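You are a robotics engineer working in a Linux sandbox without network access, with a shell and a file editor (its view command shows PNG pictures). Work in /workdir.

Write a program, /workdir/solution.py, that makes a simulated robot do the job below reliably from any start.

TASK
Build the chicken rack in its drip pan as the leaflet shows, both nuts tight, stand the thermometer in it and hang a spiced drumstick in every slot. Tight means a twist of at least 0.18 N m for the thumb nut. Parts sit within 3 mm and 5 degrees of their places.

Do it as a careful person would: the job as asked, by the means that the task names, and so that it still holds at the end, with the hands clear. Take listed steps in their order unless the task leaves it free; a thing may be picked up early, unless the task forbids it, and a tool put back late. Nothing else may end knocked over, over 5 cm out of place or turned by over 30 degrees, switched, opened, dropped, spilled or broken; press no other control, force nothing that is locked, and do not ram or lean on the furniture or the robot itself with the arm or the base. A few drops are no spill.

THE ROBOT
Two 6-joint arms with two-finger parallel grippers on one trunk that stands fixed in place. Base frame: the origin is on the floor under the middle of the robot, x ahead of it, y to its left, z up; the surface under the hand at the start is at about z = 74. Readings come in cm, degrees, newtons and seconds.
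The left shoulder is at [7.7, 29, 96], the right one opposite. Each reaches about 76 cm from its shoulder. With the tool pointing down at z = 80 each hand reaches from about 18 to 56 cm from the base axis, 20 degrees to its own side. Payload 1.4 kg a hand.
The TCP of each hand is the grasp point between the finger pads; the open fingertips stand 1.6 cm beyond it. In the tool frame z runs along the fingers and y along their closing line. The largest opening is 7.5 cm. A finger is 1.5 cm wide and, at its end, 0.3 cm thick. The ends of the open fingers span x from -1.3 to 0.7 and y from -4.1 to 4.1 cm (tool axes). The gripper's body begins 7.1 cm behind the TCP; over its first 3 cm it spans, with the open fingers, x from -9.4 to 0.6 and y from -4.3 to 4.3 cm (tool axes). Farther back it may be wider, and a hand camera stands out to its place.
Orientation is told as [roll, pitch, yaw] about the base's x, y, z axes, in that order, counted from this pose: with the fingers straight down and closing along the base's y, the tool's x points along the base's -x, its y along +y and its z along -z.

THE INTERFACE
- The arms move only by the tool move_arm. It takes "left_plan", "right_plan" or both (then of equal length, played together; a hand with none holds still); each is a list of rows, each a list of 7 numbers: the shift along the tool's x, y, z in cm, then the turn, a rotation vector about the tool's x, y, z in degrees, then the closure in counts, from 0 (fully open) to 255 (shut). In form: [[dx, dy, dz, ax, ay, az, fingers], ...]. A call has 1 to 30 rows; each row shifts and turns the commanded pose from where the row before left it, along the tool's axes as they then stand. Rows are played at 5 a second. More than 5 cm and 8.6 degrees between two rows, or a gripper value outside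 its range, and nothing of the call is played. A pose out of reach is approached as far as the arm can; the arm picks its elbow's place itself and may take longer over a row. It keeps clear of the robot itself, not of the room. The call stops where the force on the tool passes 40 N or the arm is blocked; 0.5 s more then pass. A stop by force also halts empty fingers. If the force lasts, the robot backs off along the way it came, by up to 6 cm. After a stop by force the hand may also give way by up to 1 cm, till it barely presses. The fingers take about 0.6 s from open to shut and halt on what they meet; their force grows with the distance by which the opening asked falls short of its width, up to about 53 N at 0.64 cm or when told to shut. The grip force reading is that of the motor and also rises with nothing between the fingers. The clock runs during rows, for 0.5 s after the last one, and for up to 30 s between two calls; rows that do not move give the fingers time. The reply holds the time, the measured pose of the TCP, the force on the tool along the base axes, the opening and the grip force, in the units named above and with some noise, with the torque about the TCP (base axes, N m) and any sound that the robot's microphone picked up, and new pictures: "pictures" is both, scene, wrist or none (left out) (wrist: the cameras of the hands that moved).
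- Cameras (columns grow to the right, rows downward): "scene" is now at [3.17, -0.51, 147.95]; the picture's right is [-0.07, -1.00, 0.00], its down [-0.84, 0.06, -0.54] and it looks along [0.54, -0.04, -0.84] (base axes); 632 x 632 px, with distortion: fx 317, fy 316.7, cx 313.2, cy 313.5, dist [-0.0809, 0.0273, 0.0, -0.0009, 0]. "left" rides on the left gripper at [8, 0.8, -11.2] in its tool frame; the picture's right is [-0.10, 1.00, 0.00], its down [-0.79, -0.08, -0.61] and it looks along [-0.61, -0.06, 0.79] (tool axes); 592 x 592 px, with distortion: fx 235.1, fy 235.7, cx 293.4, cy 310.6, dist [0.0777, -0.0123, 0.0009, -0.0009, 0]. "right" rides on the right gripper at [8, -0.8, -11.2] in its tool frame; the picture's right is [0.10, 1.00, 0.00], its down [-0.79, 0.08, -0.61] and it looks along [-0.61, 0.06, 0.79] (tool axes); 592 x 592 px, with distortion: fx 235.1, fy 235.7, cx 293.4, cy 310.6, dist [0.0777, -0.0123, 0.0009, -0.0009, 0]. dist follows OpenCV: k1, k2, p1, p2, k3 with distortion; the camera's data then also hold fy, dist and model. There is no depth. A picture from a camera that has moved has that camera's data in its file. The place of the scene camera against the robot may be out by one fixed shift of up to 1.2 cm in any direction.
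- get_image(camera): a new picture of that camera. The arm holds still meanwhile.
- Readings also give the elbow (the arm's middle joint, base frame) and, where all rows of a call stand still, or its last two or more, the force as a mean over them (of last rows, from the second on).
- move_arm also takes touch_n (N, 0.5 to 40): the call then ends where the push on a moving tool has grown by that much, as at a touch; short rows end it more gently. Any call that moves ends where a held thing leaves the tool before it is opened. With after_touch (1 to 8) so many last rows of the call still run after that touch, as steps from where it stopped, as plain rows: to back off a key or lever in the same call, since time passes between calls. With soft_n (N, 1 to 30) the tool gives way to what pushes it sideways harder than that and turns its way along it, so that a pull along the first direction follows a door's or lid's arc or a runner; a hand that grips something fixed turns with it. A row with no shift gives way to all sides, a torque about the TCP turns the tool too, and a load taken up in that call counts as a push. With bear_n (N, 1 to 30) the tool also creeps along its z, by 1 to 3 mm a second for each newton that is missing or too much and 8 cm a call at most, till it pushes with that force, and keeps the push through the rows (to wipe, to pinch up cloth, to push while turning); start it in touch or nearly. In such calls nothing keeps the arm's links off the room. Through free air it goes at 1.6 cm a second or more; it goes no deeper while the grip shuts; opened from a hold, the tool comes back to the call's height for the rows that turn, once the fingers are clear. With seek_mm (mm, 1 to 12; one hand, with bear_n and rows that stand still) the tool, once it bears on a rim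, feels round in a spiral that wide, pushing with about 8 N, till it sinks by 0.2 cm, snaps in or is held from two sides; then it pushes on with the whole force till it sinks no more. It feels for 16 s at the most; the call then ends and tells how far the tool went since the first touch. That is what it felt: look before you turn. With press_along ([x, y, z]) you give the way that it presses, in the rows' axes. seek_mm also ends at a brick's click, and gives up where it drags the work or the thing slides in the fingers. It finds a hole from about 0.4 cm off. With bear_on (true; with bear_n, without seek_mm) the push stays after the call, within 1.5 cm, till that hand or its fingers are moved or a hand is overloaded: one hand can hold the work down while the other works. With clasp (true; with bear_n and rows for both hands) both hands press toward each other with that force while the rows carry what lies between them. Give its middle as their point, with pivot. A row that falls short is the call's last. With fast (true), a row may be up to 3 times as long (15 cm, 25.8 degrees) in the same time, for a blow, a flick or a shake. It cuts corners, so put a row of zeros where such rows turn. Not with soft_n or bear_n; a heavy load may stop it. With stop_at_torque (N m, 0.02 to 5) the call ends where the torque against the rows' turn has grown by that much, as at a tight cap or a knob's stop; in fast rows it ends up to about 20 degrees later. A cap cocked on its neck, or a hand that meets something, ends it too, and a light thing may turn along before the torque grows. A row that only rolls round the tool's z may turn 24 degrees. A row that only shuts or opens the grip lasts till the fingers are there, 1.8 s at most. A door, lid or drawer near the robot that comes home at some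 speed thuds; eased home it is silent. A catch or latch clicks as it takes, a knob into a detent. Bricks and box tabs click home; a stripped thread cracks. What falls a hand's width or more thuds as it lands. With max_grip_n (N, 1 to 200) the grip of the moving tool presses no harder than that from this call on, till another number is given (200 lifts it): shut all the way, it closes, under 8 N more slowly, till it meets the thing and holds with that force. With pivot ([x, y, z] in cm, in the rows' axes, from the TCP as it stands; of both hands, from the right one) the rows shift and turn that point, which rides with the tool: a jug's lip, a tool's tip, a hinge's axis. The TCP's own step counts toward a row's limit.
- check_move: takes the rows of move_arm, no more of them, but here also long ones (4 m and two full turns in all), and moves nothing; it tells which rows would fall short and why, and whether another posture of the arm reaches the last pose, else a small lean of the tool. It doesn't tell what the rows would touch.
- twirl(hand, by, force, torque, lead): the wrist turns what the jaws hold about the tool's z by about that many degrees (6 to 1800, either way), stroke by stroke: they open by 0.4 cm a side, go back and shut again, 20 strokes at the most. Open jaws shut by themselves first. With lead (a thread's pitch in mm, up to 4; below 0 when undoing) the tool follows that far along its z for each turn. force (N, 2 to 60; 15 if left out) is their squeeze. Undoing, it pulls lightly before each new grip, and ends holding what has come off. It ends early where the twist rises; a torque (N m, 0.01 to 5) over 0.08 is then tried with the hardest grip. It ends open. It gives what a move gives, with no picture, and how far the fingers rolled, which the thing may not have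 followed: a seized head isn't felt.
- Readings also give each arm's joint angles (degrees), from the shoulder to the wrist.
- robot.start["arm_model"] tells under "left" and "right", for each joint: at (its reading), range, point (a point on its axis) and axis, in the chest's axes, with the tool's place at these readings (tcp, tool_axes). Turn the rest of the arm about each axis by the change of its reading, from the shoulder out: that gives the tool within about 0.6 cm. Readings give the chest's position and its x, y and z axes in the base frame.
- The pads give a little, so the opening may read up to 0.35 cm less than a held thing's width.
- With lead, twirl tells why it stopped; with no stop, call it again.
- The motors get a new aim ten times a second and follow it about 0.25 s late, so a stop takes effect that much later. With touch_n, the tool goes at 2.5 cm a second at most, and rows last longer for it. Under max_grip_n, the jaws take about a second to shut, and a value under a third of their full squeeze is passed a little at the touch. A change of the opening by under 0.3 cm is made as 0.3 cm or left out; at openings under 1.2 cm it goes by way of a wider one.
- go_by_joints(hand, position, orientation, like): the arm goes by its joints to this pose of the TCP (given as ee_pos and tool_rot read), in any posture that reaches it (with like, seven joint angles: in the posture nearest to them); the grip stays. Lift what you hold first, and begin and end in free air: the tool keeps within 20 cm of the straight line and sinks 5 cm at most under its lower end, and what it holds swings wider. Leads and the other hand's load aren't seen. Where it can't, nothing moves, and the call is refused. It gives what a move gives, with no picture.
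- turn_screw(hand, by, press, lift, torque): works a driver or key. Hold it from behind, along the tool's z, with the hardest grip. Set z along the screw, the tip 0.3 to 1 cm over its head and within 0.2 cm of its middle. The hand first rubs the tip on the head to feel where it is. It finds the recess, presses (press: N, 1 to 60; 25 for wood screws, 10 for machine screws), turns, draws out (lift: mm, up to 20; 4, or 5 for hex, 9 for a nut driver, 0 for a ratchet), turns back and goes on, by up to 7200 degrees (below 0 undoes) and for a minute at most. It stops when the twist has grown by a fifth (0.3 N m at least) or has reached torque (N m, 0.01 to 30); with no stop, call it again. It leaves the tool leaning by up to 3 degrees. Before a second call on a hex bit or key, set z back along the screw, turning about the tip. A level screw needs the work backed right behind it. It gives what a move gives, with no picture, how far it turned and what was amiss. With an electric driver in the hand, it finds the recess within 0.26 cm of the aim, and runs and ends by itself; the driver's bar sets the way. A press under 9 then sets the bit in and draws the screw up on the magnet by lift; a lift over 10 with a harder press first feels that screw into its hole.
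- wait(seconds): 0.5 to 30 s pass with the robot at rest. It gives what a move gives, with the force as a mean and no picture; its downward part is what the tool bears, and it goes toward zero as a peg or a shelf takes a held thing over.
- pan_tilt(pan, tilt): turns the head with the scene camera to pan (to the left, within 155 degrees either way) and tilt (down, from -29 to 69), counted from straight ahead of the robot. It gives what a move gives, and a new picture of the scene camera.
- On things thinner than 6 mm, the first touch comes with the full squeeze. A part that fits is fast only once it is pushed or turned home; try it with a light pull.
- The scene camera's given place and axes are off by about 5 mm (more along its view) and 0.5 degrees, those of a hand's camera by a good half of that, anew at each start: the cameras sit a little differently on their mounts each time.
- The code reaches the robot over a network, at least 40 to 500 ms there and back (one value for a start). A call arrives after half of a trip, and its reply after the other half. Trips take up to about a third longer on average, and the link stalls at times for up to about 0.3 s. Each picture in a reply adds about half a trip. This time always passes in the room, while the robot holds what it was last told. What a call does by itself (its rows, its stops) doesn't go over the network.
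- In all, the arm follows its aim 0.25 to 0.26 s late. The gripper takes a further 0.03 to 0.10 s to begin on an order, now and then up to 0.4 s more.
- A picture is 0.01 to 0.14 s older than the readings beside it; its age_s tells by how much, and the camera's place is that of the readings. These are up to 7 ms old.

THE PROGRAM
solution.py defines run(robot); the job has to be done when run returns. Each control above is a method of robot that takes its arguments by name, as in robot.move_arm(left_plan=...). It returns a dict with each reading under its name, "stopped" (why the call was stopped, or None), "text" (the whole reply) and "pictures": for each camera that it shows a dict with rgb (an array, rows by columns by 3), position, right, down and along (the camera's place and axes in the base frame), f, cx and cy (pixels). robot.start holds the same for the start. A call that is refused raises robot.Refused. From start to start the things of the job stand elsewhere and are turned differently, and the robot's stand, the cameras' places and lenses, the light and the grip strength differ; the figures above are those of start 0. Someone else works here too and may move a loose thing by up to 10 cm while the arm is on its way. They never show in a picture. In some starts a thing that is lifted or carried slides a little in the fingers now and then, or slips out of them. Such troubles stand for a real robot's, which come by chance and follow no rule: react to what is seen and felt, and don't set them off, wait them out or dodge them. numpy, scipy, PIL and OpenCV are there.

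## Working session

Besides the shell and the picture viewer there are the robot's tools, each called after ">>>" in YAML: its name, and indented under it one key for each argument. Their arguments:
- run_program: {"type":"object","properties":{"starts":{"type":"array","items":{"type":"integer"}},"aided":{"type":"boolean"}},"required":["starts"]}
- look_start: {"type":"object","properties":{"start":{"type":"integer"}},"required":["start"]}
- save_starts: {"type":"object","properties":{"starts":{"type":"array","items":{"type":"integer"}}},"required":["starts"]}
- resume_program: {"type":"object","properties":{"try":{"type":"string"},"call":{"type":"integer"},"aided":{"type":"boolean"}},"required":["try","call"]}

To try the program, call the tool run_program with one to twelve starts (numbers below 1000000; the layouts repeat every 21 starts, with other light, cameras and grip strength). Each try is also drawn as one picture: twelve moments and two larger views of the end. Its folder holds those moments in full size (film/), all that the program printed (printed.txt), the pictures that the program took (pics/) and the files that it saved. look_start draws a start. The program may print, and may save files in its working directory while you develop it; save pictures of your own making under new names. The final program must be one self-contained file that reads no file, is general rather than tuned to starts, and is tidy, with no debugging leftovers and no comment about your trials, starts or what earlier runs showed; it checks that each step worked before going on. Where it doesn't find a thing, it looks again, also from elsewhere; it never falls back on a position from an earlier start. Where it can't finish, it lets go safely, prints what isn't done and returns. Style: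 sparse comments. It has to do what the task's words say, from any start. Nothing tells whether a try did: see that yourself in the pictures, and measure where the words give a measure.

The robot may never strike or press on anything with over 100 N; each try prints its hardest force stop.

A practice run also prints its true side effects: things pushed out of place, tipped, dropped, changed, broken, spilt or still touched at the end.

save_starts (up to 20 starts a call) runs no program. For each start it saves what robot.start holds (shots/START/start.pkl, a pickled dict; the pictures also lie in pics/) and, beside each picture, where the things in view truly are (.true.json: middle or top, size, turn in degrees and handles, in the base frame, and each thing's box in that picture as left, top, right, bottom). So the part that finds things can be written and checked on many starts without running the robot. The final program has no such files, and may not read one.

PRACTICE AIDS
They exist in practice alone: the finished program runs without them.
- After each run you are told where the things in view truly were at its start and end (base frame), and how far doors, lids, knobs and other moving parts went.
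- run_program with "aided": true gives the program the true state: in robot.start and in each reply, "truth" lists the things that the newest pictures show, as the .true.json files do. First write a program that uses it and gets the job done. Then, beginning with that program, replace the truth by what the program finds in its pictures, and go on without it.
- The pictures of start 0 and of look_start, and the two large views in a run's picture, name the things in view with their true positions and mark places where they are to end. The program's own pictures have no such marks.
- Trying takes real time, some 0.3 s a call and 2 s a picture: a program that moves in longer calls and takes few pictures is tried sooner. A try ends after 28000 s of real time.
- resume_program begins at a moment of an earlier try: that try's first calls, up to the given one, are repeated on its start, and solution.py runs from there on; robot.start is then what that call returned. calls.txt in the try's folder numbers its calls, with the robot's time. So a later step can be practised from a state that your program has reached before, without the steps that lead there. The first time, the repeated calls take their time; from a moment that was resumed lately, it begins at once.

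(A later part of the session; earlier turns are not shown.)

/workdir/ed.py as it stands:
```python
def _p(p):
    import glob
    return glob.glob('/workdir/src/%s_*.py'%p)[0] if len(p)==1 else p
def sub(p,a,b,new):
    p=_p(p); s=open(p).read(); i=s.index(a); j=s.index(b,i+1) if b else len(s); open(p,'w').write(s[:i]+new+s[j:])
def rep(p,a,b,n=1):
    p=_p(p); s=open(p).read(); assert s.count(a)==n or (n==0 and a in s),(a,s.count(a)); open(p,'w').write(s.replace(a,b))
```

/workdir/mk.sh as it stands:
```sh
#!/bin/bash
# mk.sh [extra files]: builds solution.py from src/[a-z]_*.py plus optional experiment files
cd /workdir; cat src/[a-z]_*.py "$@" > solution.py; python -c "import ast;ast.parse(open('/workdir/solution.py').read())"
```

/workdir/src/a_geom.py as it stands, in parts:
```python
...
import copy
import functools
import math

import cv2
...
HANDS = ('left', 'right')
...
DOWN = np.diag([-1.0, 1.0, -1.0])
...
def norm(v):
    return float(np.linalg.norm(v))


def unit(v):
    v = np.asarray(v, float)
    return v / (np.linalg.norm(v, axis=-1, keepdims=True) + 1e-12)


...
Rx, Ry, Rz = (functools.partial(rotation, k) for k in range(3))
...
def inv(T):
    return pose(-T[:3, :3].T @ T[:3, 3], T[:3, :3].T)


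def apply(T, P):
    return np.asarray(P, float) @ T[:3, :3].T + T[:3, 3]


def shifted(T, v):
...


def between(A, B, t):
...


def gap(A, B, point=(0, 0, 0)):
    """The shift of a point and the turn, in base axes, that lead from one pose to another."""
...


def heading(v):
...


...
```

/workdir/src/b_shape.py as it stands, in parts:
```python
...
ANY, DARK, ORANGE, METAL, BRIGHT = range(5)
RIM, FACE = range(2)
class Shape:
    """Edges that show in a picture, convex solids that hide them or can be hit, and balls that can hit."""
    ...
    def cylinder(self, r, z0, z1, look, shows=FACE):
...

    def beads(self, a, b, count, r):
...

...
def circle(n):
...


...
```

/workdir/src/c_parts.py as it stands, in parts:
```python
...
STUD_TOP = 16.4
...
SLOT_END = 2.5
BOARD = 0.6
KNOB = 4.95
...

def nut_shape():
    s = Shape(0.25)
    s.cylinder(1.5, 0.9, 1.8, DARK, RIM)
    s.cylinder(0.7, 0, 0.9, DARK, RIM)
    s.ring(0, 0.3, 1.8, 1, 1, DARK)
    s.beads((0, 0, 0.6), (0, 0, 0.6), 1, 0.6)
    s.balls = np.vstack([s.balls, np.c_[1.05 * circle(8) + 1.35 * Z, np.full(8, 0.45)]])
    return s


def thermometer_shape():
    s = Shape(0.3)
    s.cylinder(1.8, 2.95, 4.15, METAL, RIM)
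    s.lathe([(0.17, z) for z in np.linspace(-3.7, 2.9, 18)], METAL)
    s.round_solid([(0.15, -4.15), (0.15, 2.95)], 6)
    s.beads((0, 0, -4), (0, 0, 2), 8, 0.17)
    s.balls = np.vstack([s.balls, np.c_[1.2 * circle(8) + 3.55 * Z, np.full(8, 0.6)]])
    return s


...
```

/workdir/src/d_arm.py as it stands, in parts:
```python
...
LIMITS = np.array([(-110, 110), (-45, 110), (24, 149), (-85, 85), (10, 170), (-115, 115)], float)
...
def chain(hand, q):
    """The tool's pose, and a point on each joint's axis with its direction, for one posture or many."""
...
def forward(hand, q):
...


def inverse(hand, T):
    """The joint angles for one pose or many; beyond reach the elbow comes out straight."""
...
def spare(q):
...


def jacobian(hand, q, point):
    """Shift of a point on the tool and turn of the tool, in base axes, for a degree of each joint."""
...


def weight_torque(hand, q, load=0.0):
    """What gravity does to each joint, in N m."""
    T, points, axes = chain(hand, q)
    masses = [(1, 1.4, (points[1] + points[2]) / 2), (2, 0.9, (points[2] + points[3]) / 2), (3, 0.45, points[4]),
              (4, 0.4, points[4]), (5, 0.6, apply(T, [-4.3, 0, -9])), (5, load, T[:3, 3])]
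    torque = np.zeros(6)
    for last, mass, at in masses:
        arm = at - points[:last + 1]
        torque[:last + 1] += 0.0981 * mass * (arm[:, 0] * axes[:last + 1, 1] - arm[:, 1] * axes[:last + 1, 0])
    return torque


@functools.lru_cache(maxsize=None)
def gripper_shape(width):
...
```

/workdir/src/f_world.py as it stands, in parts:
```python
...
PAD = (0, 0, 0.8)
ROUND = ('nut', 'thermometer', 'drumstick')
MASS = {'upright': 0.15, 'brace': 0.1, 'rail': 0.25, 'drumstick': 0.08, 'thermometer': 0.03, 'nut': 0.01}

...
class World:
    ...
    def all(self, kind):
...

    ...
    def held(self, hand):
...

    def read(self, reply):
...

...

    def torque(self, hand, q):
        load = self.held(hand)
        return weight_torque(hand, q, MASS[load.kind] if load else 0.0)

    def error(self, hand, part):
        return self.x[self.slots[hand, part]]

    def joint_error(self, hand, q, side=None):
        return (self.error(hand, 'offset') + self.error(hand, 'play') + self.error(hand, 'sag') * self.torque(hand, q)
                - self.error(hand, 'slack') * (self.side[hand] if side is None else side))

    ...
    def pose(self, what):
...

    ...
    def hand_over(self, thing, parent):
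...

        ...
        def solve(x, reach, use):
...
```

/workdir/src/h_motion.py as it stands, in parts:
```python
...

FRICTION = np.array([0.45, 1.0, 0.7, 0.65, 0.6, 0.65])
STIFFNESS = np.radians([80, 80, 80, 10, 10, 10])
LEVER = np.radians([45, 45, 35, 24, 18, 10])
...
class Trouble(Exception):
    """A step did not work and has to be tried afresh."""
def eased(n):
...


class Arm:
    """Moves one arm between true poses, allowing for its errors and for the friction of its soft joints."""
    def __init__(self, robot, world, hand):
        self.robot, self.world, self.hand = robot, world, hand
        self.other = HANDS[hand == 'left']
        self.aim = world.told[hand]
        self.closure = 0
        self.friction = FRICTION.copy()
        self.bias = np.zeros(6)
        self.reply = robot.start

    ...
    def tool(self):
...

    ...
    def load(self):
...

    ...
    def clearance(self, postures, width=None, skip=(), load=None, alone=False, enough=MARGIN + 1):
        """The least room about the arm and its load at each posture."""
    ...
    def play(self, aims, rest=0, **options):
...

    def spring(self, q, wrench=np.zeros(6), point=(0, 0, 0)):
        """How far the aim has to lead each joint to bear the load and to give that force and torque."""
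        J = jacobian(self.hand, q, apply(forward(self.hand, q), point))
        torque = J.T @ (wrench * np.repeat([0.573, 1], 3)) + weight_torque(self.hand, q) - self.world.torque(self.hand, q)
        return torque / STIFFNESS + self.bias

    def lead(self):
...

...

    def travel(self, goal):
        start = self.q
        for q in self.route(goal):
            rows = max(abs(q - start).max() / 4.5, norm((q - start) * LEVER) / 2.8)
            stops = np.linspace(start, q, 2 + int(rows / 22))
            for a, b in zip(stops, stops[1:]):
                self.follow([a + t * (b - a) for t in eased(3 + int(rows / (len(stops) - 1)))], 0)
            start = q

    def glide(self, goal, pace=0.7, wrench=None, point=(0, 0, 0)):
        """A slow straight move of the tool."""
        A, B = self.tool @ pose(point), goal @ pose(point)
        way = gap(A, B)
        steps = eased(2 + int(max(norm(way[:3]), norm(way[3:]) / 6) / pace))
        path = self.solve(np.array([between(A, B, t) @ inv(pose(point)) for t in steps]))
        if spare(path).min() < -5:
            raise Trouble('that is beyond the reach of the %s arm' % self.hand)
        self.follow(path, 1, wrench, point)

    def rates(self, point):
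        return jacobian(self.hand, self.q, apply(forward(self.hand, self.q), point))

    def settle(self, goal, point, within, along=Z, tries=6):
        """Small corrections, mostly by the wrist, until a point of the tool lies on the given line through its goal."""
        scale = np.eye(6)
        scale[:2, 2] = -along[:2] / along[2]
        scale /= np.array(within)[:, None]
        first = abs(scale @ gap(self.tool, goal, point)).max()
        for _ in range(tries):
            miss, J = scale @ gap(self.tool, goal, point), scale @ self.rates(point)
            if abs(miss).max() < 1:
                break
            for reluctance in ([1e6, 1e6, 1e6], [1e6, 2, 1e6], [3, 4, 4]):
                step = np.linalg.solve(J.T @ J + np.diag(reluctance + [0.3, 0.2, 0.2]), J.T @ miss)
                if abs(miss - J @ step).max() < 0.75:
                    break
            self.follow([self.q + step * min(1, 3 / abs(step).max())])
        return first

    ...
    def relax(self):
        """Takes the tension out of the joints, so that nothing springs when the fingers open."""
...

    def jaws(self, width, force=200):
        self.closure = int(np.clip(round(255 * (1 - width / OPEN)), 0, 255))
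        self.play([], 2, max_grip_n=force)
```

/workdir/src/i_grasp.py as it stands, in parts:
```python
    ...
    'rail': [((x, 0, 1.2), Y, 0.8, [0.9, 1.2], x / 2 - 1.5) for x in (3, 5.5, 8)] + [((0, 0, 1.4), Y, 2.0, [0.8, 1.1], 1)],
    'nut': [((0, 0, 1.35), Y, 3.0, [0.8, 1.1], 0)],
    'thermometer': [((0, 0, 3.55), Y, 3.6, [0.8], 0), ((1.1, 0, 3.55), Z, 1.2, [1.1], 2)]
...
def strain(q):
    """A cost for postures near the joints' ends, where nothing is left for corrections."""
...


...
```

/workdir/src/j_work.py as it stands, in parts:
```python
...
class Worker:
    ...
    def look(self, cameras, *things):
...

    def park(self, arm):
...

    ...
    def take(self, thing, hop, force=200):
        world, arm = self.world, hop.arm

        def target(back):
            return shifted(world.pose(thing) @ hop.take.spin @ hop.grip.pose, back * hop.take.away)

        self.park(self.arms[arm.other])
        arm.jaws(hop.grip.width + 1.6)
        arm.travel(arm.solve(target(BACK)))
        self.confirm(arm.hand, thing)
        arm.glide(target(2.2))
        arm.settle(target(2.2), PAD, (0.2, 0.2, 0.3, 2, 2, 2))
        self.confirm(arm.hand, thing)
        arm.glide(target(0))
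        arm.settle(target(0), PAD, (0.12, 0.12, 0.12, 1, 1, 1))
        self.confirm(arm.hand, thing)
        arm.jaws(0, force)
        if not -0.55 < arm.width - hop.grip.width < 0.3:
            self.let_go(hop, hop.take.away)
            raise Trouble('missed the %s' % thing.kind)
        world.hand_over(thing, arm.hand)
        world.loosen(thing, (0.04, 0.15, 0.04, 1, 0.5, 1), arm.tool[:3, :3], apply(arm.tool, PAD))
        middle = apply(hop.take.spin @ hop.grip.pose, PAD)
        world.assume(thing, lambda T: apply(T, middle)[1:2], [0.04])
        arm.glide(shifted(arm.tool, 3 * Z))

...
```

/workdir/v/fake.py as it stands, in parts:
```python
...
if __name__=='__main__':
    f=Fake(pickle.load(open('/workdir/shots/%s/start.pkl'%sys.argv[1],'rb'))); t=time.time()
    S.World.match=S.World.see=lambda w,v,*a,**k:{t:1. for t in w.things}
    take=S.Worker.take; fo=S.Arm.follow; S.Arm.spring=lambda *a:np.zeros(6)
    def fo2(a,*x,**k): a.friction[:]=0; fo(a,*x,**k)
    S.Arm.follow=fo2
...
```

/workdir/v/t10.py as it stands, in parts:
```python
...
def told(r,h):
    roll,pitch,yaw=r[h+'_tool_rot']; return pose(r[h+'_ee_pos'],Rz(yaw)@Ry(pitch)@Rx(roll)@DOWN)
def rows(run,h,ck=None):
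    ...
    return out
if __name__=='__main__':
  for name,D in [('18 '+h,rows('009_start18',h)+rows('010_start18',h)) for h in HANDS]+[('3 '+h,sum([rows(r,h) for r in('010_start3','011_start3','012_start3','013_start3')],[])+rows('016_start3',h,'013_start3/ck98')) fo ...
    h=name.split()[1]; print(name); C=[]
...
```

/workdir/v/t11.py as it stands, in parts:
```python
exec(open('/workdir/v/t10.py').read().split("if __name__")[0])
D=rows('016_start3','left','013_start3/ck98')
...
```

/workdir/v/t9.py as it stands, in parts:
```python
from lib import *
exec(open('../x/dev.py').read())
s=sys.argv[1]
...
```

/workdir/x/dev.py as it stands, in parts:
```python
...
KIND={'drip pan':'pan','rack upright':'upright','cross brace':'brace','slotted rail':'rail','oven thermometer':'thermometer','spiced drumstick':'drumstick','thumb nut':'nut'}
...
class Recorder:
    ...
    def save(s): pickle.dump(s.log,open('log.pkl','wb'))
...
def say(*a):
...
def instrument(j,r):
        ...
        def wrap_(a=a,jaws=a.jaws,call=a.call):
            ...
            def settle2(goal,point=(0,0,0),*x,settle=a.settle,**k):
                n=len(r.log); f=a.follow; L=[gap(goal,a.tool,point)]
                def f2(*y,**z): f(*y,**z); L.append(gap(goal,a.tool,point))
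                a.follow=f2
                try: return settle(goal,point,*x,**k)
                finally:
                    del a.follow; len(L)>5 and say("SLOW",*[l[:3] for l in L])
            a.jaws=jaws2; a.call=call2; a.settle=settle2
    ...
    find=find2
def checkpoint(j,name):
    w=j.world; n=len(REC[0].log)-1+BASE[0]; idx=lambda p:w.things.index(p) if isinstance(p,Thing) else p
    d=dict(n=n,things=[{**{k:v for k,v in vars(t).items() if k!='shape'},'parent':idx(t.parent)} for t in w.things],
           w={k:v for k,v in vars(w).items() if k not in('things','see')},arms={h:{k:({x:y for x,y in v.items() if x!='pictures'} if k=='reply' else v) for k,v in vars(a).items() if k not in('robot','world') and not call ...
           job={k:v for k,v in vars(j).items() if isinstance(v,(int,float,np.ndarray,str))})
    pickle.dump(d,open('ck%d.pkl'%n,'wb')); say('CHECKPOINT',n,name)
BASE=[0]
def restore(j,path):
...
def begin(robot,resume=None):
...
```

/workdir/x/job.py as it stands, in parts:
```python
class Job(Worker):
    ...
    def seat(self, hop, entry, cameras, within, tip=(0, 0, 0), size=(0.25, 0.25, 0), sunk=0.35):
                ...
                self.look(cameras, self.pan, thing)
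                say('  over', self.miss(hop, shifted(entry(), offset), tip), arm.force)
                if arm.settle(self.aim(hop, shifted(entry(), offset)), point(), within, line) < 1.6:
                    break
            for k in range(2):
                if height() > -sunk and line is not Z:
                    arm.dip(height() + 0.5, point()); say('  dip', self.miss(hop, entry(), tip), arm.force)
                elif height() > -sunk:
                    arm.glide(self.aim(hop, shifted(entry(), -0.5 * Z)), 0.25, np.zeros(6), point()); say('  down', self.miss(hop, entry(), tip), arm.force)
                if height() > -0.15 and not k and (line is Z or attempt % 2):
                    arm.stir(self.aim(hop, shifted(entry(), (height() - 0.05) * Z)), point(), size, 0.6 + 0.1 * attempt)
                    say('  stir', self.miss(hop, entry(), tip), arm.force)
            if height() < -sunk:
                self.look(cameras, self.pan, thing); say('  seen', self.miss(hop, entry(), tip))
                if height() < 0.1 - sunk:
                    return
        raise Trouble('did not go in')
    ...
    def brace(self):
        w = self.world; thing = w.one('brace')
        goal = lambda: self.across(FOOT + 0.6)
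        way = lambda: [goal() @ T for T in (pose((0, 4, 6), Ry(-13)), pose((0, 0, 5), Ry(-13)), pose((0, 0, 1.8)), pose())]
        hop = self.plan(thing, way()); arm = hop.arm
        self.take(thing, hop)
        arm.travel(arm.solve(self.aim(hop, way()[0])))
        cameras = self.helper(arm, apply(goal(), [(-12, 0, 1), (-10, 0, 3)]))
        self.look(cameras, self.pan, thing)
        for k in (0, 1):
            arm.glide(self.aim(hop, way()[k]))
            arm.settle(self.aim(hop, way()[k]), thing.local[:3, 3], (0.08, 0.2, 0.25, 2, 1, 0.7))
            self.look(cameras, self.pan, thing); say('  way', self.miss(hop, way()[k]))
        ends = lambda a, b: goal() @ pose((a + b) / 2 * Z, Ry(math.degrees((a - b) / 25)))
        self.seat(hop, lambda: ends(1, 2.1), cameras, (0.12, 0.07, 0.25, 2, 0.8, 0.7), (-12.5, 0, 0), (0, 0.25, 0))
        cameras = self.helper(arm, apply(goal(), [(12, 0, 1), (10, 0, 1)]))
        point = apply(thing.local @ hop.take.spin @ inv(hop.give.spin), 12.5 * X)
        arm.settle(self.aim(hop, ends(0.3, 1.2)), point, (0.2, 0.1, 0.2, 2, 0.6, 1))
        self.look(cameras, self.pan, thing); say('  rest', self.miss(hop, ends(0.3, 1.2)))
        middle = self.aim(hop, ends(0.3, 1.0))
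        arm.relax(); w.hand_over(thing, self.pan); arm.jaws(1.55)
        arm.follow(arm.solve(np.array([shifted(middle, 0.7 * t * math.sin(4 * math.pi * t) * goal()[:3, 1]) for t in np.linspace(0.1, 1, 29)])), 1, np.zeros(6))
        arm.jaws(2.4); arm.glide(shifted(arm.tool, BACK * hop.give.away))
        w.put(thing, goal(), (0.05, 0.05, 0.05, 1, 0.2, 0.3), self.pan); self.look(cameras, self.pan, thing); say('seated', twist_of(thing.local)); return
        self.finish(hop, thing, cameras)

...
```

```bash
cd /workdir
cat > v/t12.py <<'E'
exec(open('/workdir/v/t10.py').read().split("if __name__")[0])
for name,D in [('18 '+h,rows('009_start18',h)+rows('010_start18',h)) for h in HANDS]+[('3 '+h,sum([rows(r,h) for r in('010_start3','011_start3','012_start3','013_start3')],[])+rows('016_start3',h,'013_start3/ck98')) for h in HANDS]:
    s0,h=name.split(); st=pickle.load(open('/workdir/shots/%s/start.pkl'%s0,'rb')); p0=np.array(st[h+'_ee_pos']); print(name,p0,st[h+'_tool_rot'])
    A,y,J=[],[],[]
    for d in D:
        if d['shut'] or d['q'][2]<45: continue
        tq=weight_torque(h,d['q'])/STIFFNESS; Ji=np.linalg.inv(jacobian(h,d['q'],p0)); Jt=np.linalg.inv(jacobian(h,d['q'],forward(h,d['q'])[:3,3]))@np.kron(np.eye(2),forward(h,d['q'])[:3,:3])
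        for j in range(6):
            if d['mono'][j] and abs(d['d'][j])>.8:
                e=np.eye(6)[j]; s=np.sign(d['d'][j]); A.append(np.r_[e*s,e*s*abs(tq[j]),e*tq[j],e*d['v'][j],Ji[j],e]); y.append(d['lead'][j]); J.append(j)
    A,y,J=np.array(A),np.array(y),np.array(J)
    for tag,reg in (('none',[1e9,1e9]),('world',[.1,1e9]),('joint',[1e9,.1])):
        c=np.linalg.solve(A.T@A+np.diag(np.repeat([.01,3,3,1]+reg,6)),A.T@y); e=y-A@c
        print(' ',tag,'res',np.array([e[J==j].std() for j in range(6)]),c[24:30] if tag=='world' else c[30:])
        if tag=='world': print('    f0',c[:6],'c',c[6:12],'g',c[12:18],'v',c[18:24])
E
v/py v/t12.py
```

```text
18 left [30.84 12.2  95.49] [-0.7, 0.0, -0.6]
  none res [0.12 0.17 0.3  0.23 0.24 0.17] [-0.  0. -0.  0. -0. -0.]
  world res [0.13 0.17 0.29 0.23 0.24 0.17] [ 0.04 -0.    0.05 -0.08 -0.06 -0.07]
    f0 [0.32 0.53 0.46 0.46 0.59 0.45] c [0.   0.12 0.11 0.05 0.21 0.01] g [ 0.   -0.03 -0.01 -0.04 -0.12  0.  ] v [-0.02  0.01 -0.01  0.06  0.06  0.06]
  joint res [0.12 0.16 0.27 0.23 0.24 0.17] [-0.01  0.14 -0.92  0.06 -0.11 -0.1 ]
18 right [ 34.37 -19.32  95.44] [0.6, -0.1, 0.3]
  none res [0.12 0.18 0.26 0.22 0.15 0.2 ] [-0. -0.  0.  0.  0.  0.]
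  world res [0.12 0.18 0.26 0.22 0.14 0.2 ] [ 0.01 -0.04  0.03 -0.12 -0.06 -0.12]
    f0 [0.43 0.45 0.49 0.63 0.51 0.57] c [0.   0.14 0.12 0.05 0.22 0.01] g [ 0.   -0.03 -0.05  0.01 -0.1  -0.  ] v [-0.04 -0.01 -0.03  0.03  0.07  0.06]
  joint res [0.12 0.18 0.26 0.22 0.15 0.2 ] [-0.05 -0.15  0.09  0.06  0.14  0.01]
3 left [29.21 41.7  95.27] [0.1, 1.3, 0.5]
  none res [0.16 0.16 0.33 0.27 0.15 0.17] [-0.  0. -0. -0. -0. -0.]
  world res [0.14 0.16 0.33 0.25 0.14 0.15] [ 0.05  0.08 -0.01  0.01 -0.03  0.07]
    f0 [0.53 0.44 0.32 0.29 0.67 0.51] c [0.   0.18 0.22 0.09 0.17 0.01] g [ 0.   -0.03 -0.04 -0.   -0.07  0.  ] v [-0.08 -0.08 -0.01  0.16  0.05  0.06]
  joint res [0.15 0.15 0.31 0.26 0.15 0.16] [-0.13  0.09 -0.84 -0.13 -0.07 -0.08]
3 right [ 27.23 -57.8   95.58] [-0.5, -0.4, -0.6]
  none res [0.15 0.24 0.39 0.3  0.12 0.21] [-0.  0. -0.  0.  0. -0.]
  world res [0.15 0.23 0.39 0.3  0.12 0.21] [-0.01 -0.03 -0.03  0.    0.07 -0.06]
    f0 [0.33 0.66 0.4  0.48 0.69 0.5 ] c [0.   0.1  0.13 0.06 0.15 0.  ] g [ 0.   -0.03 -0.03 -0.03 -0.08  0.01] v [-0.02 -0.02  0.02  0.07  0.06  0.06]
  joint res [0.15 0.23 0.38 0.3  0.12 0.21] [-0.06  0.08 -0.52  0.03  0.   -0.01]
```

```bash
cd /workdir && python - <<'E'
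from ed import *
sub('d','def weight_torque','@functools.lru_cache','''def weight_torque(hand, q):
    """What the arm's own weight does to each joint, in N m."""
    T, points, axes = chain(hand, q)
    masses = [(1, 1.4, (points[1] + points[2]) / 2), (2, 0.9, (points[2] + points[3]) / 2), (3, 0.45, points[4]),
              (4, 0.4, points[4]), (5, 0.6, apply(T, [-4.3, 0, -9]))]
    torque = np.zeros(6)
    for last, mass, at in masses:
        arm = at - points[:last + 1]
        torque[:last + 1] += 0.0981 * mass * (arm[:, 0] * axes[:last + 1, 1] - arm[:, 1] * axes[:last + 1, 0])
    return torque


def force_torque(hand, q, force, point):
    """What a force on a point of the tool does to each joint."""
    return 0.573 * force @ jacobian(hand, q, apply(forward(hand, q), point))[:3]


''')
sub('f','    def torque(self','    def error(self','''    def torque(self, hand, q):
        load = self.held(hand)
        return weight_torque(hand, q) + (MASS[load.kind] * self.burden(hand, q) if load else 0)

    def burden(self, hand, q):
        """The joints' torques for each kilogram of what the hand holds."""
        load = self.held(hand)
        return force_torque(hand, q, -9.81 * Z, apply(load.local, BALANCE.get(load.kind, 0) * Z)) if load else np.zeros(6)

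''')
rep('f',"MASS = {'upright': 0.15, 'brace': 0.1, 'rail': 0.25, 'drumstick': 0.08, 'thermometer': 0.03, 'nut': 0.01}",
"MASS = {'upright': 0.15, 'brace': 0.1, 'rail': 0.4, 'drumstick': 0.08, 'thermometer': 0.03, 'nut': 0.01}\nBALANCE = {'upright': 4.5, 'drumstick': -1.9, 'thermometer': 3.3}")
sub('h','FRICTION = ','STIFFNESS =','''# By how many degrees a joint trails its aim: friction, its growth with the load, sag, and ripples of both.
DRAG = np.array([[0.4, 0.5, 0.45, 0.5, 0.62, 0.53], [0, 0.14, 0.13, 0.06, 0.19, 0], [0, -0.03, -0.03, -0.01, -0.09, 0],
                 [0] * 6, [0] * 6])
DRAG_SD = np.outer([0.1, 0.03, 0.02, 0.12, 0.14], [0.8, 1, 1.3, 1.2, 1, 1])
RUN_UP = 0.7
''')
rep('h','''        self.friction = FRICTION.copy()
        self.bias = np.zeros(6)
''','''        self.drag, self.drag_doubt = np.r_[DRAG.ravel(), 0], np.diag(np.r_[DRAG_SD.ravel(), 0] ** 2)
''')
sub('h','    def spring(self','    def travel(self','''    def lead(self, q, side):
        """How the lead of the aim over each joint, as it slides to that side, depends on the drag."""
        burden = self.world.burden(self.hand, q) / STIFFNESS
        own = weight_torque(self.hand, q) / STIFFNESS
        terms = side, side * abs(own + self.drag[-1] * burden), own, side, np.ones(6)
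        return np.c_[np.hstack([np.diag(term) for term in terms]), -burden]

    def expect(self, mass):
        self.drag_doubt[-1] = self.drag_doubt[:, -1] = 0
        self.drag[-1], self.drag_doubt[-1, -1] = mass, (0.4 * mass) ** 2

    def learn(self, moved, run):
        """Updates the drag after a free move; run is how far each joint went since it last turned round."""
        keep = np.r_[np.ones(18), np.tile(np.exp(-abs(moved) / 8 - abs(moved).max() / 30 - 0.1 * (run != 0)), 2), 1]
        self.drag *= keep
        P = self.drag_doubt * np.outer(keep, keep) + np.diag((1 - keep ** 2) * np.r_[DRAG_SD.ravel(), 0] ** 2)
        slid = (abs(run) > 0.9 * RUN_UP) & (self.q[2] > 30)
        H = self.lead(self.world.q[self.hand], np.sign(run))[slid]
        trail = (inverse(self.hand, self.aim) - inverse(self.hand, self.world.told[self.hand]))[slid]
        K = P @ H.T @ np.linalg.inv(H @ P @ H.T + 0.1 ** 2 * np.eye(len(H)))
        self.drag += K @ np.clip(trail - H @ self.drag, -0.9, 0.9)
        self.drag_doubt = P - K @ H @ P

    def follow(self, path, rest=1, push=None, point=(0, 0, 0)):
        """Leads the joints through true postures, one for each row; a push, even of nought, means that it may touch."""
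        world, hand = self.world, self.hand
        start, before, slack = world.q[hand], self.q, world.side[hand]
        frame = world.told[hand] @ inv(forward(hand, start))
        side, run, aims = np.zeros(6), np.zeros(6), []
        for true, force in zip(path, np.zeros((len(path), 3)) + (0 if push is None else push)):
            step, before = true - before, true
            run = np.where(run * step < 0, 0, run) + step
            side, slack = np.clip(side + step / 0.08, -1, 1), np.clip(slack + step / 0.05, -1, 1)
            q = true - world.joint_error(hand, true, slack)
            aim = q + self.lead(q, side) @ self.drag + force_torque(hand, q, force, point) / STIFFNESS
            aims.append(frame @ forward(hand, np.clip(aim, LIMITS[:, 0] - 2.5, LIMITS[:, 1] + 2.5)))
        self.play(aims, rest)
        self.learn(world.q[hand] - start, run * (push is None))

''')
sub('h','    def glide(self','    def rates(self','''    def glide(self, goal, pace=0.7, push=None, point=(0, 0, 0)):
        """A slow straight move of the tool."""
        A, B = self.tool @ pose(point), goal @ pose(point)
        way = gap(A, B)
        steps = eased(3 + int(max(norm(way[:3]), norm(way[3:]) / 6) / pace))
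        path = self.solve(np.array([between(A, B, t) @ inv(pose(point)) for t in steps]))
        if spare(path).min() < -5:
            raise Trouble('that is beyond the reach of the %s arm' % self.hand)
        self.follow(path, 1, push, point)

''')
sub('h','    def settle(self','    def jaws(self','''    def settle(self, goal, point, within, along=Z, tries=5):
        """Corrects by as few joints as will do, until a point of the tool lies on the given line through its goal."""
        scale = np.eye(6)
        scale[:2, 2] = -along[:2] / along[2]
        scale /= np.array(within)[:, None]
        first = abs(scale @ gap(self.tool, goal, point)).max()
        for k in range(tries):
            miss, J = scale @ gap(self.tool, goal, point), scale @ self.rates(point)
            if abs(miss).max() < 1 + 0.1 * k:
                break
            steps = [np.linalg.solve(J.T @ J + np.diag(reluctance), J.T @ miss)
                     for reluctance in itertools.product((0.1, 1e9), repeat=6)]
            scatter = 0.1 * np.linalg.norm(J, axis=0) * [1, 1.6, 2, 1.2, 1, 1] + 0.15
            self.nudge(min(steps, key=lambda s: norm(np.r_[miss - J @ s, scatter[abs(s) > 1e-3], 0.2 * s])))
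        return first

    def nudge(self, step):
        """A joint sticks in a short step, so it takes a run-up from the side from which it came last."""
        goal = self.q + step * min(1, 4 / (abs(step).max() + 1e-9))
        short = (abs(step) > 1e-3) & (abs(step) < RUN_UP)
        start = np.where(short, goal - np.copysign(RUN_UP + 0.5 * abs(step), self.world.side[self.hand]), self.q)
        self.follow([start] * (2 if short.any() else 0) + [start + t * (goal - start) for t in eased(3)])

    def dip(self, depth, point):
        """Lowers a point of the tool by the shoulder alone, so that no other joint slips."""
        step = -depth / self.rates(point)[2, 1] * np.eye(6)[1]
        self.follow([self.q + t * step for t in eased(4)], 1, 0 * Z)

    def stir(self, goal, point, size, force):
        """Bears down lightly on a point of the tool and leads it round a growing spiral."""
        give = 0.573 * (self.rates(point)[2] ** 2 / STIFFNESS).sum()
        t = np.linspace(0.1, 1, 27)
        u = t[:, None] * (Rz(1080 * t + self.world.rng.uniform(0, 360)) @ X)
        u = np.r_[u, [0.3 * u[-1], 0 * Z]]
        push = force * np.cross(Z, u) * np.sign(size) - min(0.8 + 0.3 / give, 6) * Z
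        self.follow(self.solve(np.array([shifted(goal, v * size) for v in u])), 1, push, point)

    def press(self, force, point=PAD):
        """Holds the posture and gives that force; with none, nothing springs when the fingers open."""
        self.follow([self.q], 0, force, point)

''')
rep('j','arm.relax()','arm.press(0 * Z)')
rep('j','''        world.hand_over(thing, arm.hand)
''','''        world.hand_over(thing, arm.hand)
        arm.expect(MASS[thing.kind])
''')
rep('a','import functools\n','import functools\nimport itertools\n')
rep('x/job.py','np.zeros(6)','0 * Z',0)
rep('x/job.py','arm.relax()','arm.press(0 * Z)',0)
rep('x/dev.py','''len(L)>5 and say("SLOW",*[l[:3] for l in L])''','''len(L)>LOUD[0] and say("settle",*[l[:3] for l in L])''')
rep('x/dev.py','BASE=[0]','BASE=[0]; LOUD=[2]')
rep('x/dev.py','''def checkpoint(j''','''def stare(j,arm,point,way,near,far=None,spread=12):
    w=j.world; n=6000; rng=w.rng; d=unit(unit(way)+rng.normal(size=(n,3))*math.radians(spread)); x=unit(np.cross(rng.normal(size=(n,3)),d))
    C=np.tile(np.eye(4),(n,1,1)); C[:,:3,:3]=np.stack([x,np.cross(d,x),d],-1)@Rx(rng.uniform(-40,-5,n)); r=rng.uniform(near,far or near+3,n); C[:,:3,3]=point-d*r[:,None]
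    Q=arm.solve(C@inv(w.mount[arm.hand])); ok=spare(Q).min(1)>2; Q,d,r=Q[ok],d[ok],r[ok]; ok=arm.clearance(Q,load=arm.load)>1.2; Q,d,r=Q[ok],d[ok],r[ok]
    arm.travel(Q[np.argmin(strain(Q)+20*(1-d@unit(way))+4*r/near)])
def checkpoint(j''')
E
cat > x/e5.py <<'E'

def run(robot):
    r, j = begin(robot, '016_start3/ck296.pkl')
    w = j.world; arm = j.arms['right']; left = j.arms['left']; thing = arm.load
    try:
        q0, ql = arm.q, left.q
        arm.glide(shifted(arm.tool, 4 * Z)); q1 = arm.q
        stud = min(w.all('upright'), key=lambda t: w.pose(t)[0, 3])
        stare(j, left, w.pose(thing)[:3, 3] - Z, (0.2, -1, 0.02), 12, 20, 6); j.look(['left'], thing)
        j.park(left)
        arm.travel(arm.solve(pose((33, -8, 108), Rx(75) @ DOWN)))
        T = w.pose(thing)
        stare(j, left, T[:3, 3], T[:3, 2], 12, 22); j.look(['left'], thing)
        stare(j, left, T[:3, 3], T[:3, 2] - 0.7 * Z, 12, 22); j.look(['left'], thing)
        j.park(left); arm.travel(q1); left.travel(ql)
        cameras = ['right', 'left']; j.look(cameras, j.pan, thing)
        checkpoint(j, 'over')
        entry = lambda: pose(apply(w.pose(stud), STUD_TOP * Z), Rz(heading(w.pose(thing)[:, 0])))
        point = lambda: thing.local[:3, 3]
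        miss = lambda: gap(entry(), w.pose(thing))
        aim = lambda v: shifted(entry(), v) @ inv(thing.local)
        arm.glide(aim(0.4 * Z))
        for off in [(0, 0, 0)]:
            line = arm.rates(point())[:3, 1] / arm.rates(point())[2, 1]
            for k in range(3):
                j.look(cameras, j.pan, thing)
                if arm.settle(aim(0.4 * line + off), point(), (0.04, 0.04, 0.2, 1.5, 1.5, 30), line) < 1.3: break
            for k in range(2):
                arm.dip(0.8 if not k else 0.5, point()); say('dip', miss(), arm.force)
            j.look(cameras, j.pan, thing); say('seen', miss())
            checkpoint(j, 'on')
    except Exception: say(traceback.format_exc()); print(traceback.format_exc()[-100:])
    r.save()
E
./mk.sh x/dev.py x/job.py x/e5.py; python - <<'E'
from ed import *
rep('v/fake.py',"S.Arm.spring=lambda *a:np.zeros(6)","S.force_torque=lambda *a:np.zeros(6)")
rep('v/fake.py',"a.friction[:]=0;","a.drag[:]=0;")
E
v/py v/fake.py 3; tail -20 /tmp/dbg.txt | cut -c1-200
```

```text
                      ^^^^^
AttributeError: module 's' has no attribute 'HOP'. Did you mean: 'Hop'?

1 1 0.1208505630493164
  File "/workdir/v/fake.py", line 27, in fo2
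    def fo2(a,*x,**k): a.drag[:]=0; fo(a,*x,**k)
                                    ~~^^^^^^^^^^
  File "/workdir/solution.py", line 1413, in follow
    self.play(aims, rest)
    ~~~~~~~~~^^^^^^^^^^^^
  File "/workdir/solution.py", line 1373, in play
    stopped = self.call('move_arm', **{self.hand + '_plan': rows[k:k + 30]}, **options)
  File "/workdir/solution.py", line 1764, in call2
    s=call(*x,**k); extra=[l for l in a.reply['text'].split('\n') if not l.startswith(('left_','right_','time','chest','head','left joints','right joints'))]
  File "/workdir/solution.py", line 1355, in call
    self.reply = getattr(self.robot, control)(**arguments)
                 ~~~~~~~~~~~~~~~~~~~~~~~~~~~~^^^^^^^^^^^^^
  File "/workdir/solution.py", line 1727, in f
    r=getattr(s.robot,name)(**kw); s.log.append((name,kw,s.pack(r))); s.last=r; return r
  File "/workdir/v/fake.py", line 15, in move_arm
    s.C[h]=s.C[h]@S.twist(np.array(row[:6])); s.T[h]=s.C[h]; s.r[h+'_width']=7.5*(1-row[6]/255) if row[6]<255 else S.HOP.grip.width
                                                                                                                   ^^^^^
AttributeError: module 's' has no attribute 'HOP'. Did you mean: 'Hop'?
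```

```bash
cd /workdir && python - <<'E'
from ed import *
rep('v/fake.py',"else S.HOP.grip.width","else S.HOP.grip.width if hasattr(S,'HOP') else 2.7")
E
v/py v/fake.py 3; tail -20 /tmp/dbg.txt | cut -c1-200
```

```text
22 285 2.276118516921997
   5 see l inn 0.00 pa9 up9 up9 br9 ra9 nu9 th9 bl9 ta9 d9999999999 | nu 1.00 moved 0.00/0.0
  11 see l inn 0.00 pa9 up9 up9 br9 ra9 nu9 th9 bl9 ta9 d9999999999 | nu 1.00 moved 0.00/0.0
  14 see l inn 0.00 pa9 up9 up9 br9 ra9 nu9 th9 bl9 ta9 d9999999999 | nu 1.00 moved 0.00/0.0
  22 see rl inn 0.00 0.00 up9 up9 br9 ra9 nu9 th9 bl9 ta9 d9999999999 | pa 1.00 moved 0.00/0.0 | nu 1.00 moved 0.00/0.0
  22 CHECKPOINT 318 over
  25 see rl inn 0.00 0.00 up9 up9 br9 ra9 nu9 th9 bl9 ta9 d9999999999 | pa 1.00 moved 0.00/0.0 | nu 1.00 moved 0.00/0.0
  27 settle [-0.07 -0.05 -0.  ] [-0.06  0.04 -0.01] [-0.02 -0.01 -0.02]
  29 see rl inn 0.00 0.00 up9 up9 br9 ra9 nu9 th9 bl9 ta9 d9999999999 | pa 1.00 moved 0.00/0.0 | nu 1.00 moved 0.00/0.0
  30 dip [-0.08 -0.06 -0.42 -1.26  1.14  0.  ] [0.7 0.1 0. ]
  31 dip [-0.16 -0.13 -0.92 -1.84  1.96  0.01] [0.7 0.1 0. ]
  33 see rl inn 0.00 0.00 up9 up9 br9 ra9 nu9 th9 bl9 ta9 d9999999999 | pa 1.00 moved 0.00/0.0 | nu 1.00 moved 0.00/0.0
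  33 seen [-0.16 -0.13 -0.92 -1.84  1.96  0.01]
  33 CHECKPOINT 329 on
```

>>> resume_program:
  try: "016_start3"
  call: 296
  aided: true

```text
start 3: the program ran to its end; ended at 543 s after 11 calls; force stops 0; side effects: cr nut1 is still touched; picture: runs/019_start3/film.png
truly, at the start (base frame, cm): drip pan middle [44.9, -10.4, 75.0], turned 87.0 degrees; rack upright middle [33.7, -47.5, 82.2], turned -79.0 degrees; rack upright middle [40.3, -46.7, 82.2], turned -92.0 degrees; cross brace middle [49.4, 39.4, 74.6], turned -87.0 degrees; slotted rail middle [43.9, 29.3, 75.0], turned -93.0 degrees; oven thermometer middle [27.2, -47.7, 75.8], turned 6.0 degrees; spiced drumstick middle [32.9, 14.6, 76.5], turned 176.0 degrees; spiced drumstick middle [39.9, 14.1, 76.5], turned 176.0 degrees; spiced drumstick middle [46.9, 13.7, 76.5], turned 176.0 degrees; spiced drumstick middle [53.9, 13.2, 76.5], turned 176.0 degrees; spiced drumstick middle [60.9, 12.8, 76.5], turned 176.0 degrees; spiced drumstick middle [31.8, -28.9, 76.5], turned -5.0 degrees; spiced drumstick middle [38.7, -29.5, 76.5], turned -5.0 degrees; spiced drumstick middle [45.7, -30.2, 76.5], turned -5.0 degrees; spiced drumstick middle [52.7, -30.8, 76.5], turned -5.0 degrees; spiced drumstick middle [59.6, -31.4, 76.5], turned -5.0 degrees
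truly, at the end (base frame, cm): drip pan middle [44.9, -10.4, 75.0], turned 87.0 degrees; rack upright middle [31.4, -9.6, 82.6], turned -93.0 degrees; rack upright middle [58.3, -11.2, 82.6], turned -93.0 degrees; cross brace middle [44.9, -10.4, 76.8], turned -94.0 degrees; slotted rail middle [44.8, -10.4, 90.2], turned -94.0 degrees; oven thermometer middle [27.2, -47.7, 75.8], turned 6.0 degrees; spiced drumstick middle [32.9, 14.6, 76.5], turned 176.0 degrees; spiced drumstick middle [39.9, 14.1, 76.5], turned 176.0 degrees; spiced drumstick middle [46.9, 13.7, 76.5], turned 176.0 degrees; spiced drumstick middle [53.9, 13.2, 76.5], turned 176.0 degrees; spiced drumstick middle [60.9, 12.8, 76.5], turned 176.0 degrees; spiced drumstick middle [31.8, -28.9, 76.5], turned -5.0 degrees; spiced drumstick middle [38.7, -29.5, 76.5], turned -5.0 degrees; spiced drumstick middle [45.7, -30.2, 76.5], turned -5.0 degrees; spiced drumstick middle [52.7, -30.8, 76.5], turned -5.0 degrees; spiced drumstick middle [59.6, -31.4, 76.5], turned -5.0 degrees
ine 1715, in true_pose
    k=KIND[t['name']]
      ~~~~^^^^^^^^^^^
KeyError: 'white chopping board'
```

```bash
cd /workdir; cat runs/019_start3/dbg.txt | cut -c1-200; N=($(grep ' see l ' runs/019_start3/dbg.txt | awk '{print $1}')); L=$(grep ' see rl ' runs/019_start3/dbg.txt | tail -1| awk '{print $1}'); v/py v/show.py 019_start3 480 ${N[0]}:h,0,0,0.7:50:x ${N[1]}:h,0,0,0.7:50:x ${N[2]}:h,0,0,0.7:50:x ${N[0]}:h,0,0,0.7:50 $((L-1)):h,0,0,0.7:50 $L:h,0,0,0.3:45
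```

```text
   5 see l inn 0.11 pa8 up8 up4 br7 ra8 bl9 d9987 | nu 0.61 moved 0.19/2.4 [-19.35  42.41  20.88]
  11 Traceback (most recent call last):
  File "solution.py", line 1950, in run
    stare(j, left, T[:3, 3], T[:3, 2], 12, 22); j.look(['left'], thing)
                                                ~~~~~~^^^^^^^^^^^^^^^^^
  File "solution.py", line 1750, in look2
    *['| %s %.2f moved %.2f/%.1f'%(t.kind[:2],s.get(t,-1),norm(gap(l,t.local)[:3]),norm(gap(l,t.local)[3:])) for t,l in zip(things,L)],*[off(w,t,r.last.get('truth'))-off(w,j.pan,r.last.get('truth')) f
                                                                                                                                                                                                        
  File "solution.py", line 1739, in off
    T=w.pose(t); c=[U for k,U in map(true_pose,truth or []) if k==t.kind]
                                 ~~~^^^^^^^^^^^^^^^^^^^^^^^
  File "solution.py", line 1715, in true_pose
    k=KIND[t['name']]
      ~~~~^^^^^^^^^^^
KeyError: 'white chopping board'
Traceback (most recent call last):
  File "/workdir/v/show.py", line 16, in <module>
    w,v=world_at(R[int(a[0])]); box=None
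                   ~~~^^^^^^
ValueError: invalid literal for int() with base 10: ''
```

View /workdir/v/a.png

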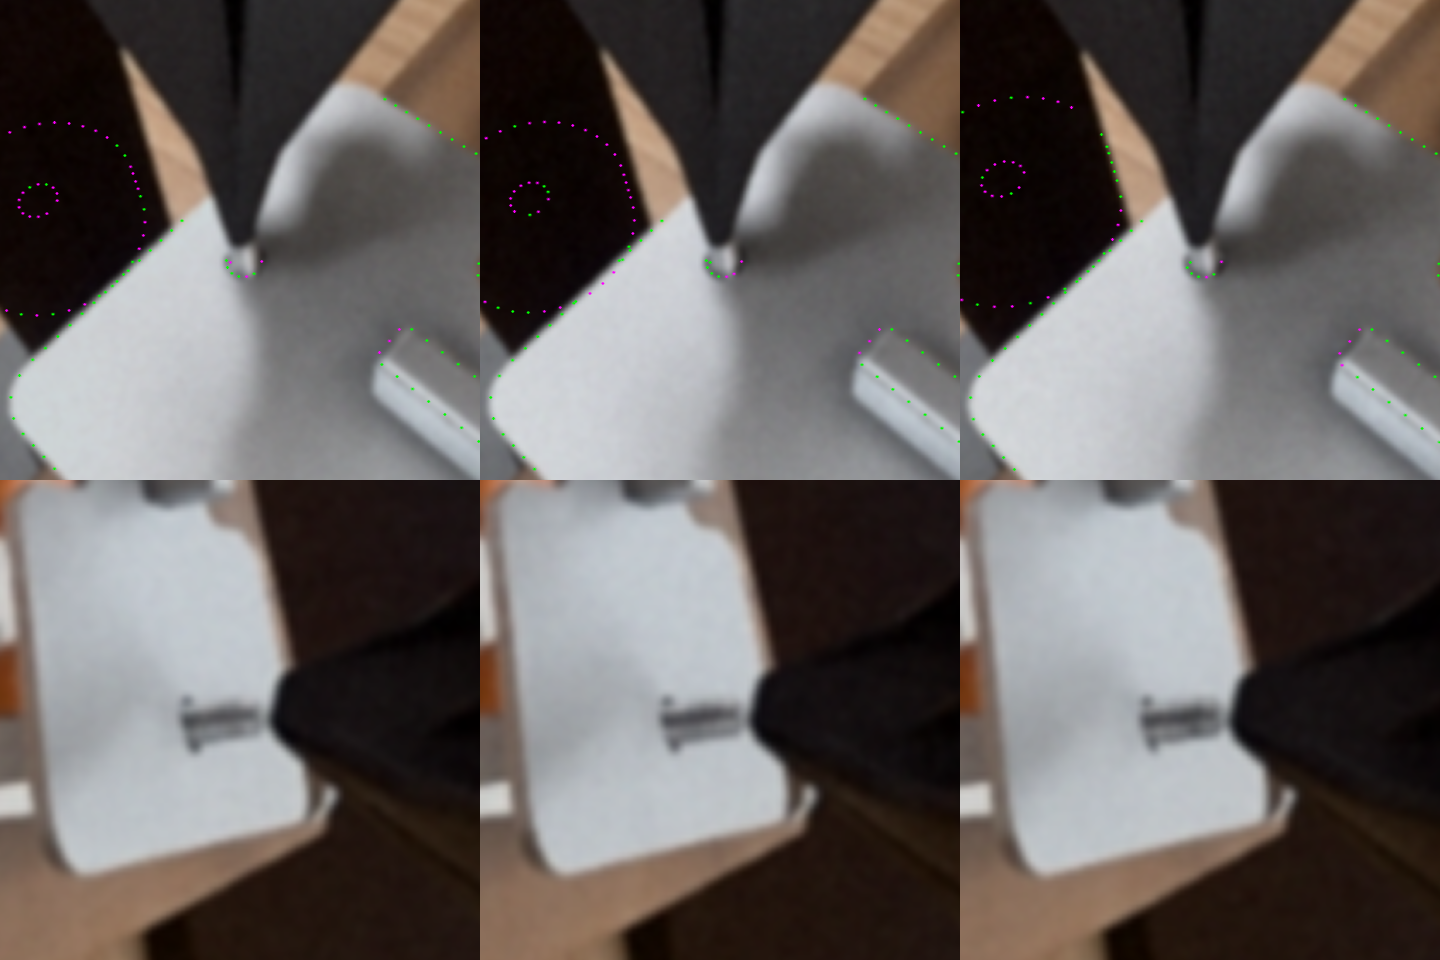

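```bash
cd /workdir && python - <<'E'
from ed import *
rep('x/dev.py',"map(true_pose,truth or []) if k==t.kind]","map(true_pose,[a for a in truth or [] if a['name'] in KIND]) if k==t.kind and norm(U[:3,3]-T[:3,3])<5]")
E
cat > v/t13.py <<'E'
exec(open('/workdir/v/lib.py').read())
seen={}
for run in ('016_start3','017_start3','019_start3','010_start18'):
  for n,kw,r in pickle.load(open('/workdir/runs/%s/log.pkl'%run,'rb')):
    for t in r.get('truth') or []: seen[t['name']]={k:v for k,v in t.items() if k not in('box','boxes')}
for v in seen.values(): print(v)
E
v/py v/t13.py; ls runs/019_start3/pics | tail -4; python - <<'E'
import cv2,glob,numpy as np
F=sorted(glob.glob('/workdir/runs/019_start3/pics/*.png'))[-2:]
cv2.imwrite('/workdir/v/a.png',np.hstack([cv2.imread(f)[::-1,::-1] for f in F]))
E
```

```text
{'name': 'drip pan', 'centre': [37.3, -1.6, 75.0], 'size': [16.0, 32.0, 2.0], 'yaw': -89.0, 'tilt': 0, 'foot_top_z': [74.0, 76.0]}
{'name': 'rack upright', 'centre': [50.7, -1.4, 82.6], 'size': [10.0, 2.8, 16.4], 'yaw': -89.0, 'tilt': 0, 'foot_top_z': [74.4, 90.8]}
{'name': 'cross brace', 'centre': [44.3, 45.6, 74.6], 'size': [1.2, 25.7, 1.2], 'yaw': -91.0, 'tilt': 0, 'foot_top_z': [74.0, 75.2]}
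{'name': 'slotted rail', 'centre': [46.4, 34.6, 75.0], 'size': [10.0, 30.0, 2.0], 'yaw': -93.0, 'tilt': 0, 'foot_top_z': [74.0, 76.0]}
{'name': 'oven thermometer', 'centre': [63.8, -45.3, 75.8], 'size': [3.6, 3.6, 8.3], 'yaw': 141.0, 'tilt': 90, 'foot_top_z': [74.0, 77.6]}
{'name': 'spiced drumstick', 'centre': [54.5, -25.6, 76.5], 'size': [4.0, 3.8, 11.5], 'yaw': 1.0, 'tilt': 96, 'foot_top_z': [74.0, 79.0]}
{'name': 'thumb nut', 'centre': [34.1, -7.1, 107.6], 'size': [2.9, 2.8, 1.8], 'yaw': 1.0, 'tilt': 75, 'foot_top_z': [105.9, 109.2]}
{'name': 'white chopping board', 'centre': [45.7, -30.0, 74.4], 'size': [14.0, 33.5, 0.8], 'yaw': -95.0, 'tilt': 0, 'foot_top_z': [74.0, 74.8]}
347_left.json
347_left.png
354_left.json
354_left.png
```

View /workdir/v/a.png

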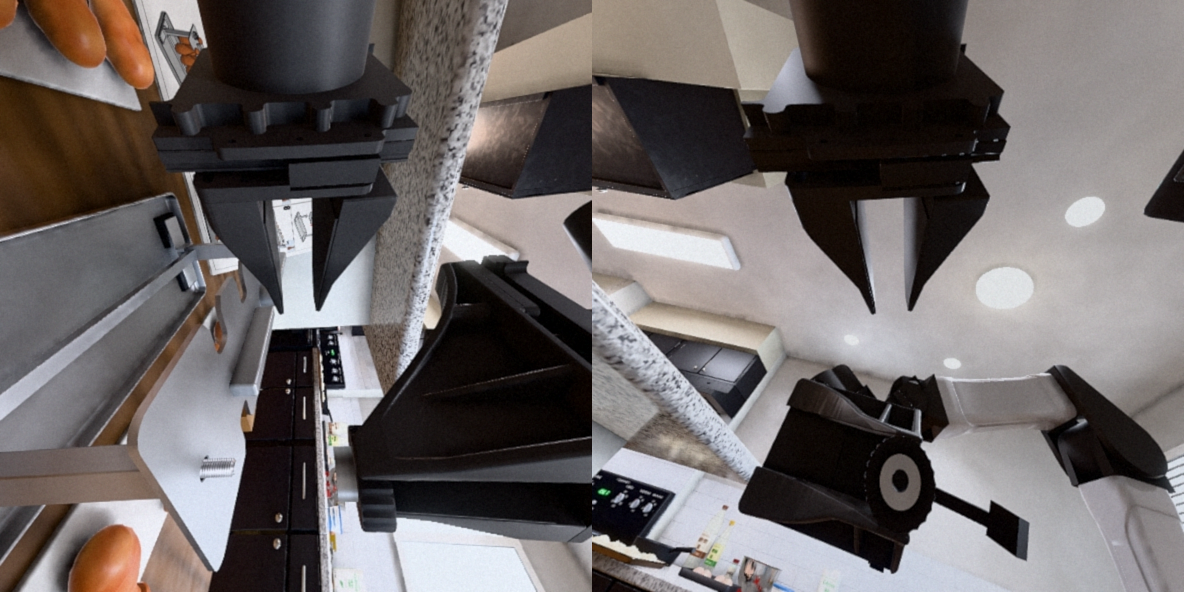

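```bash
cd /workdir
python - <<'E'
from ed import *
sub('c','def nut_shape','def thermometer_shape','''def nut_shape():
    s = Shape(0.25)
    s.cylinder(1.42, 0.6, 1.8, DARK, RIM)
    s.cylinder(0.85, 0, 0.6, ANY)
    s.beads((0, 0, 0.6), (0, 0, 0.6), 1, 0.6)
    s.balls = np.vstack([s.balls, np.c_[0.9 * circle(8) + 1.2 * Z, np.full(8, 0.55)]])
    return s


''')
rep('c','BOARD = 0.6','BOARD = 0.8')
rep('i',"((0, 0, 1.35), Y, 3.0, [0.8, 1.1], 0)","((0, 0, 1.2), Y, 2.85, [0.8, 1.1], 0)")
E
v/py v/show.py 019_start3 500 5:h,0,0,-0.7:110:x 5:h,0,0,-0.7:110; cp v/a.png /tmp/a1.png;  v/py v/show.py 016_start3 334 174:nut1,0,0,1:45:x 189:h,0,0,1:45:x 190:h,0,0,0:40:x 174:nut1,0,0,1:45 189:h,0,0,1:45 190:h,0,0,0:40;  python - <<'E'
import cv2,numpy as np
a=cv2.imread('/tmp/a1.png'); b=cv2.imread('/workdir/v/a.png'); W=max(a.shape[1],b.shape[1])
cv2.imwrite('/workdir/v/a.png',np.vstack([cv2.copyMakeBorder(i,0,0,0,W-i.shape[1],0) for i in (a,b)]))
E
```

```text
(no output)
```

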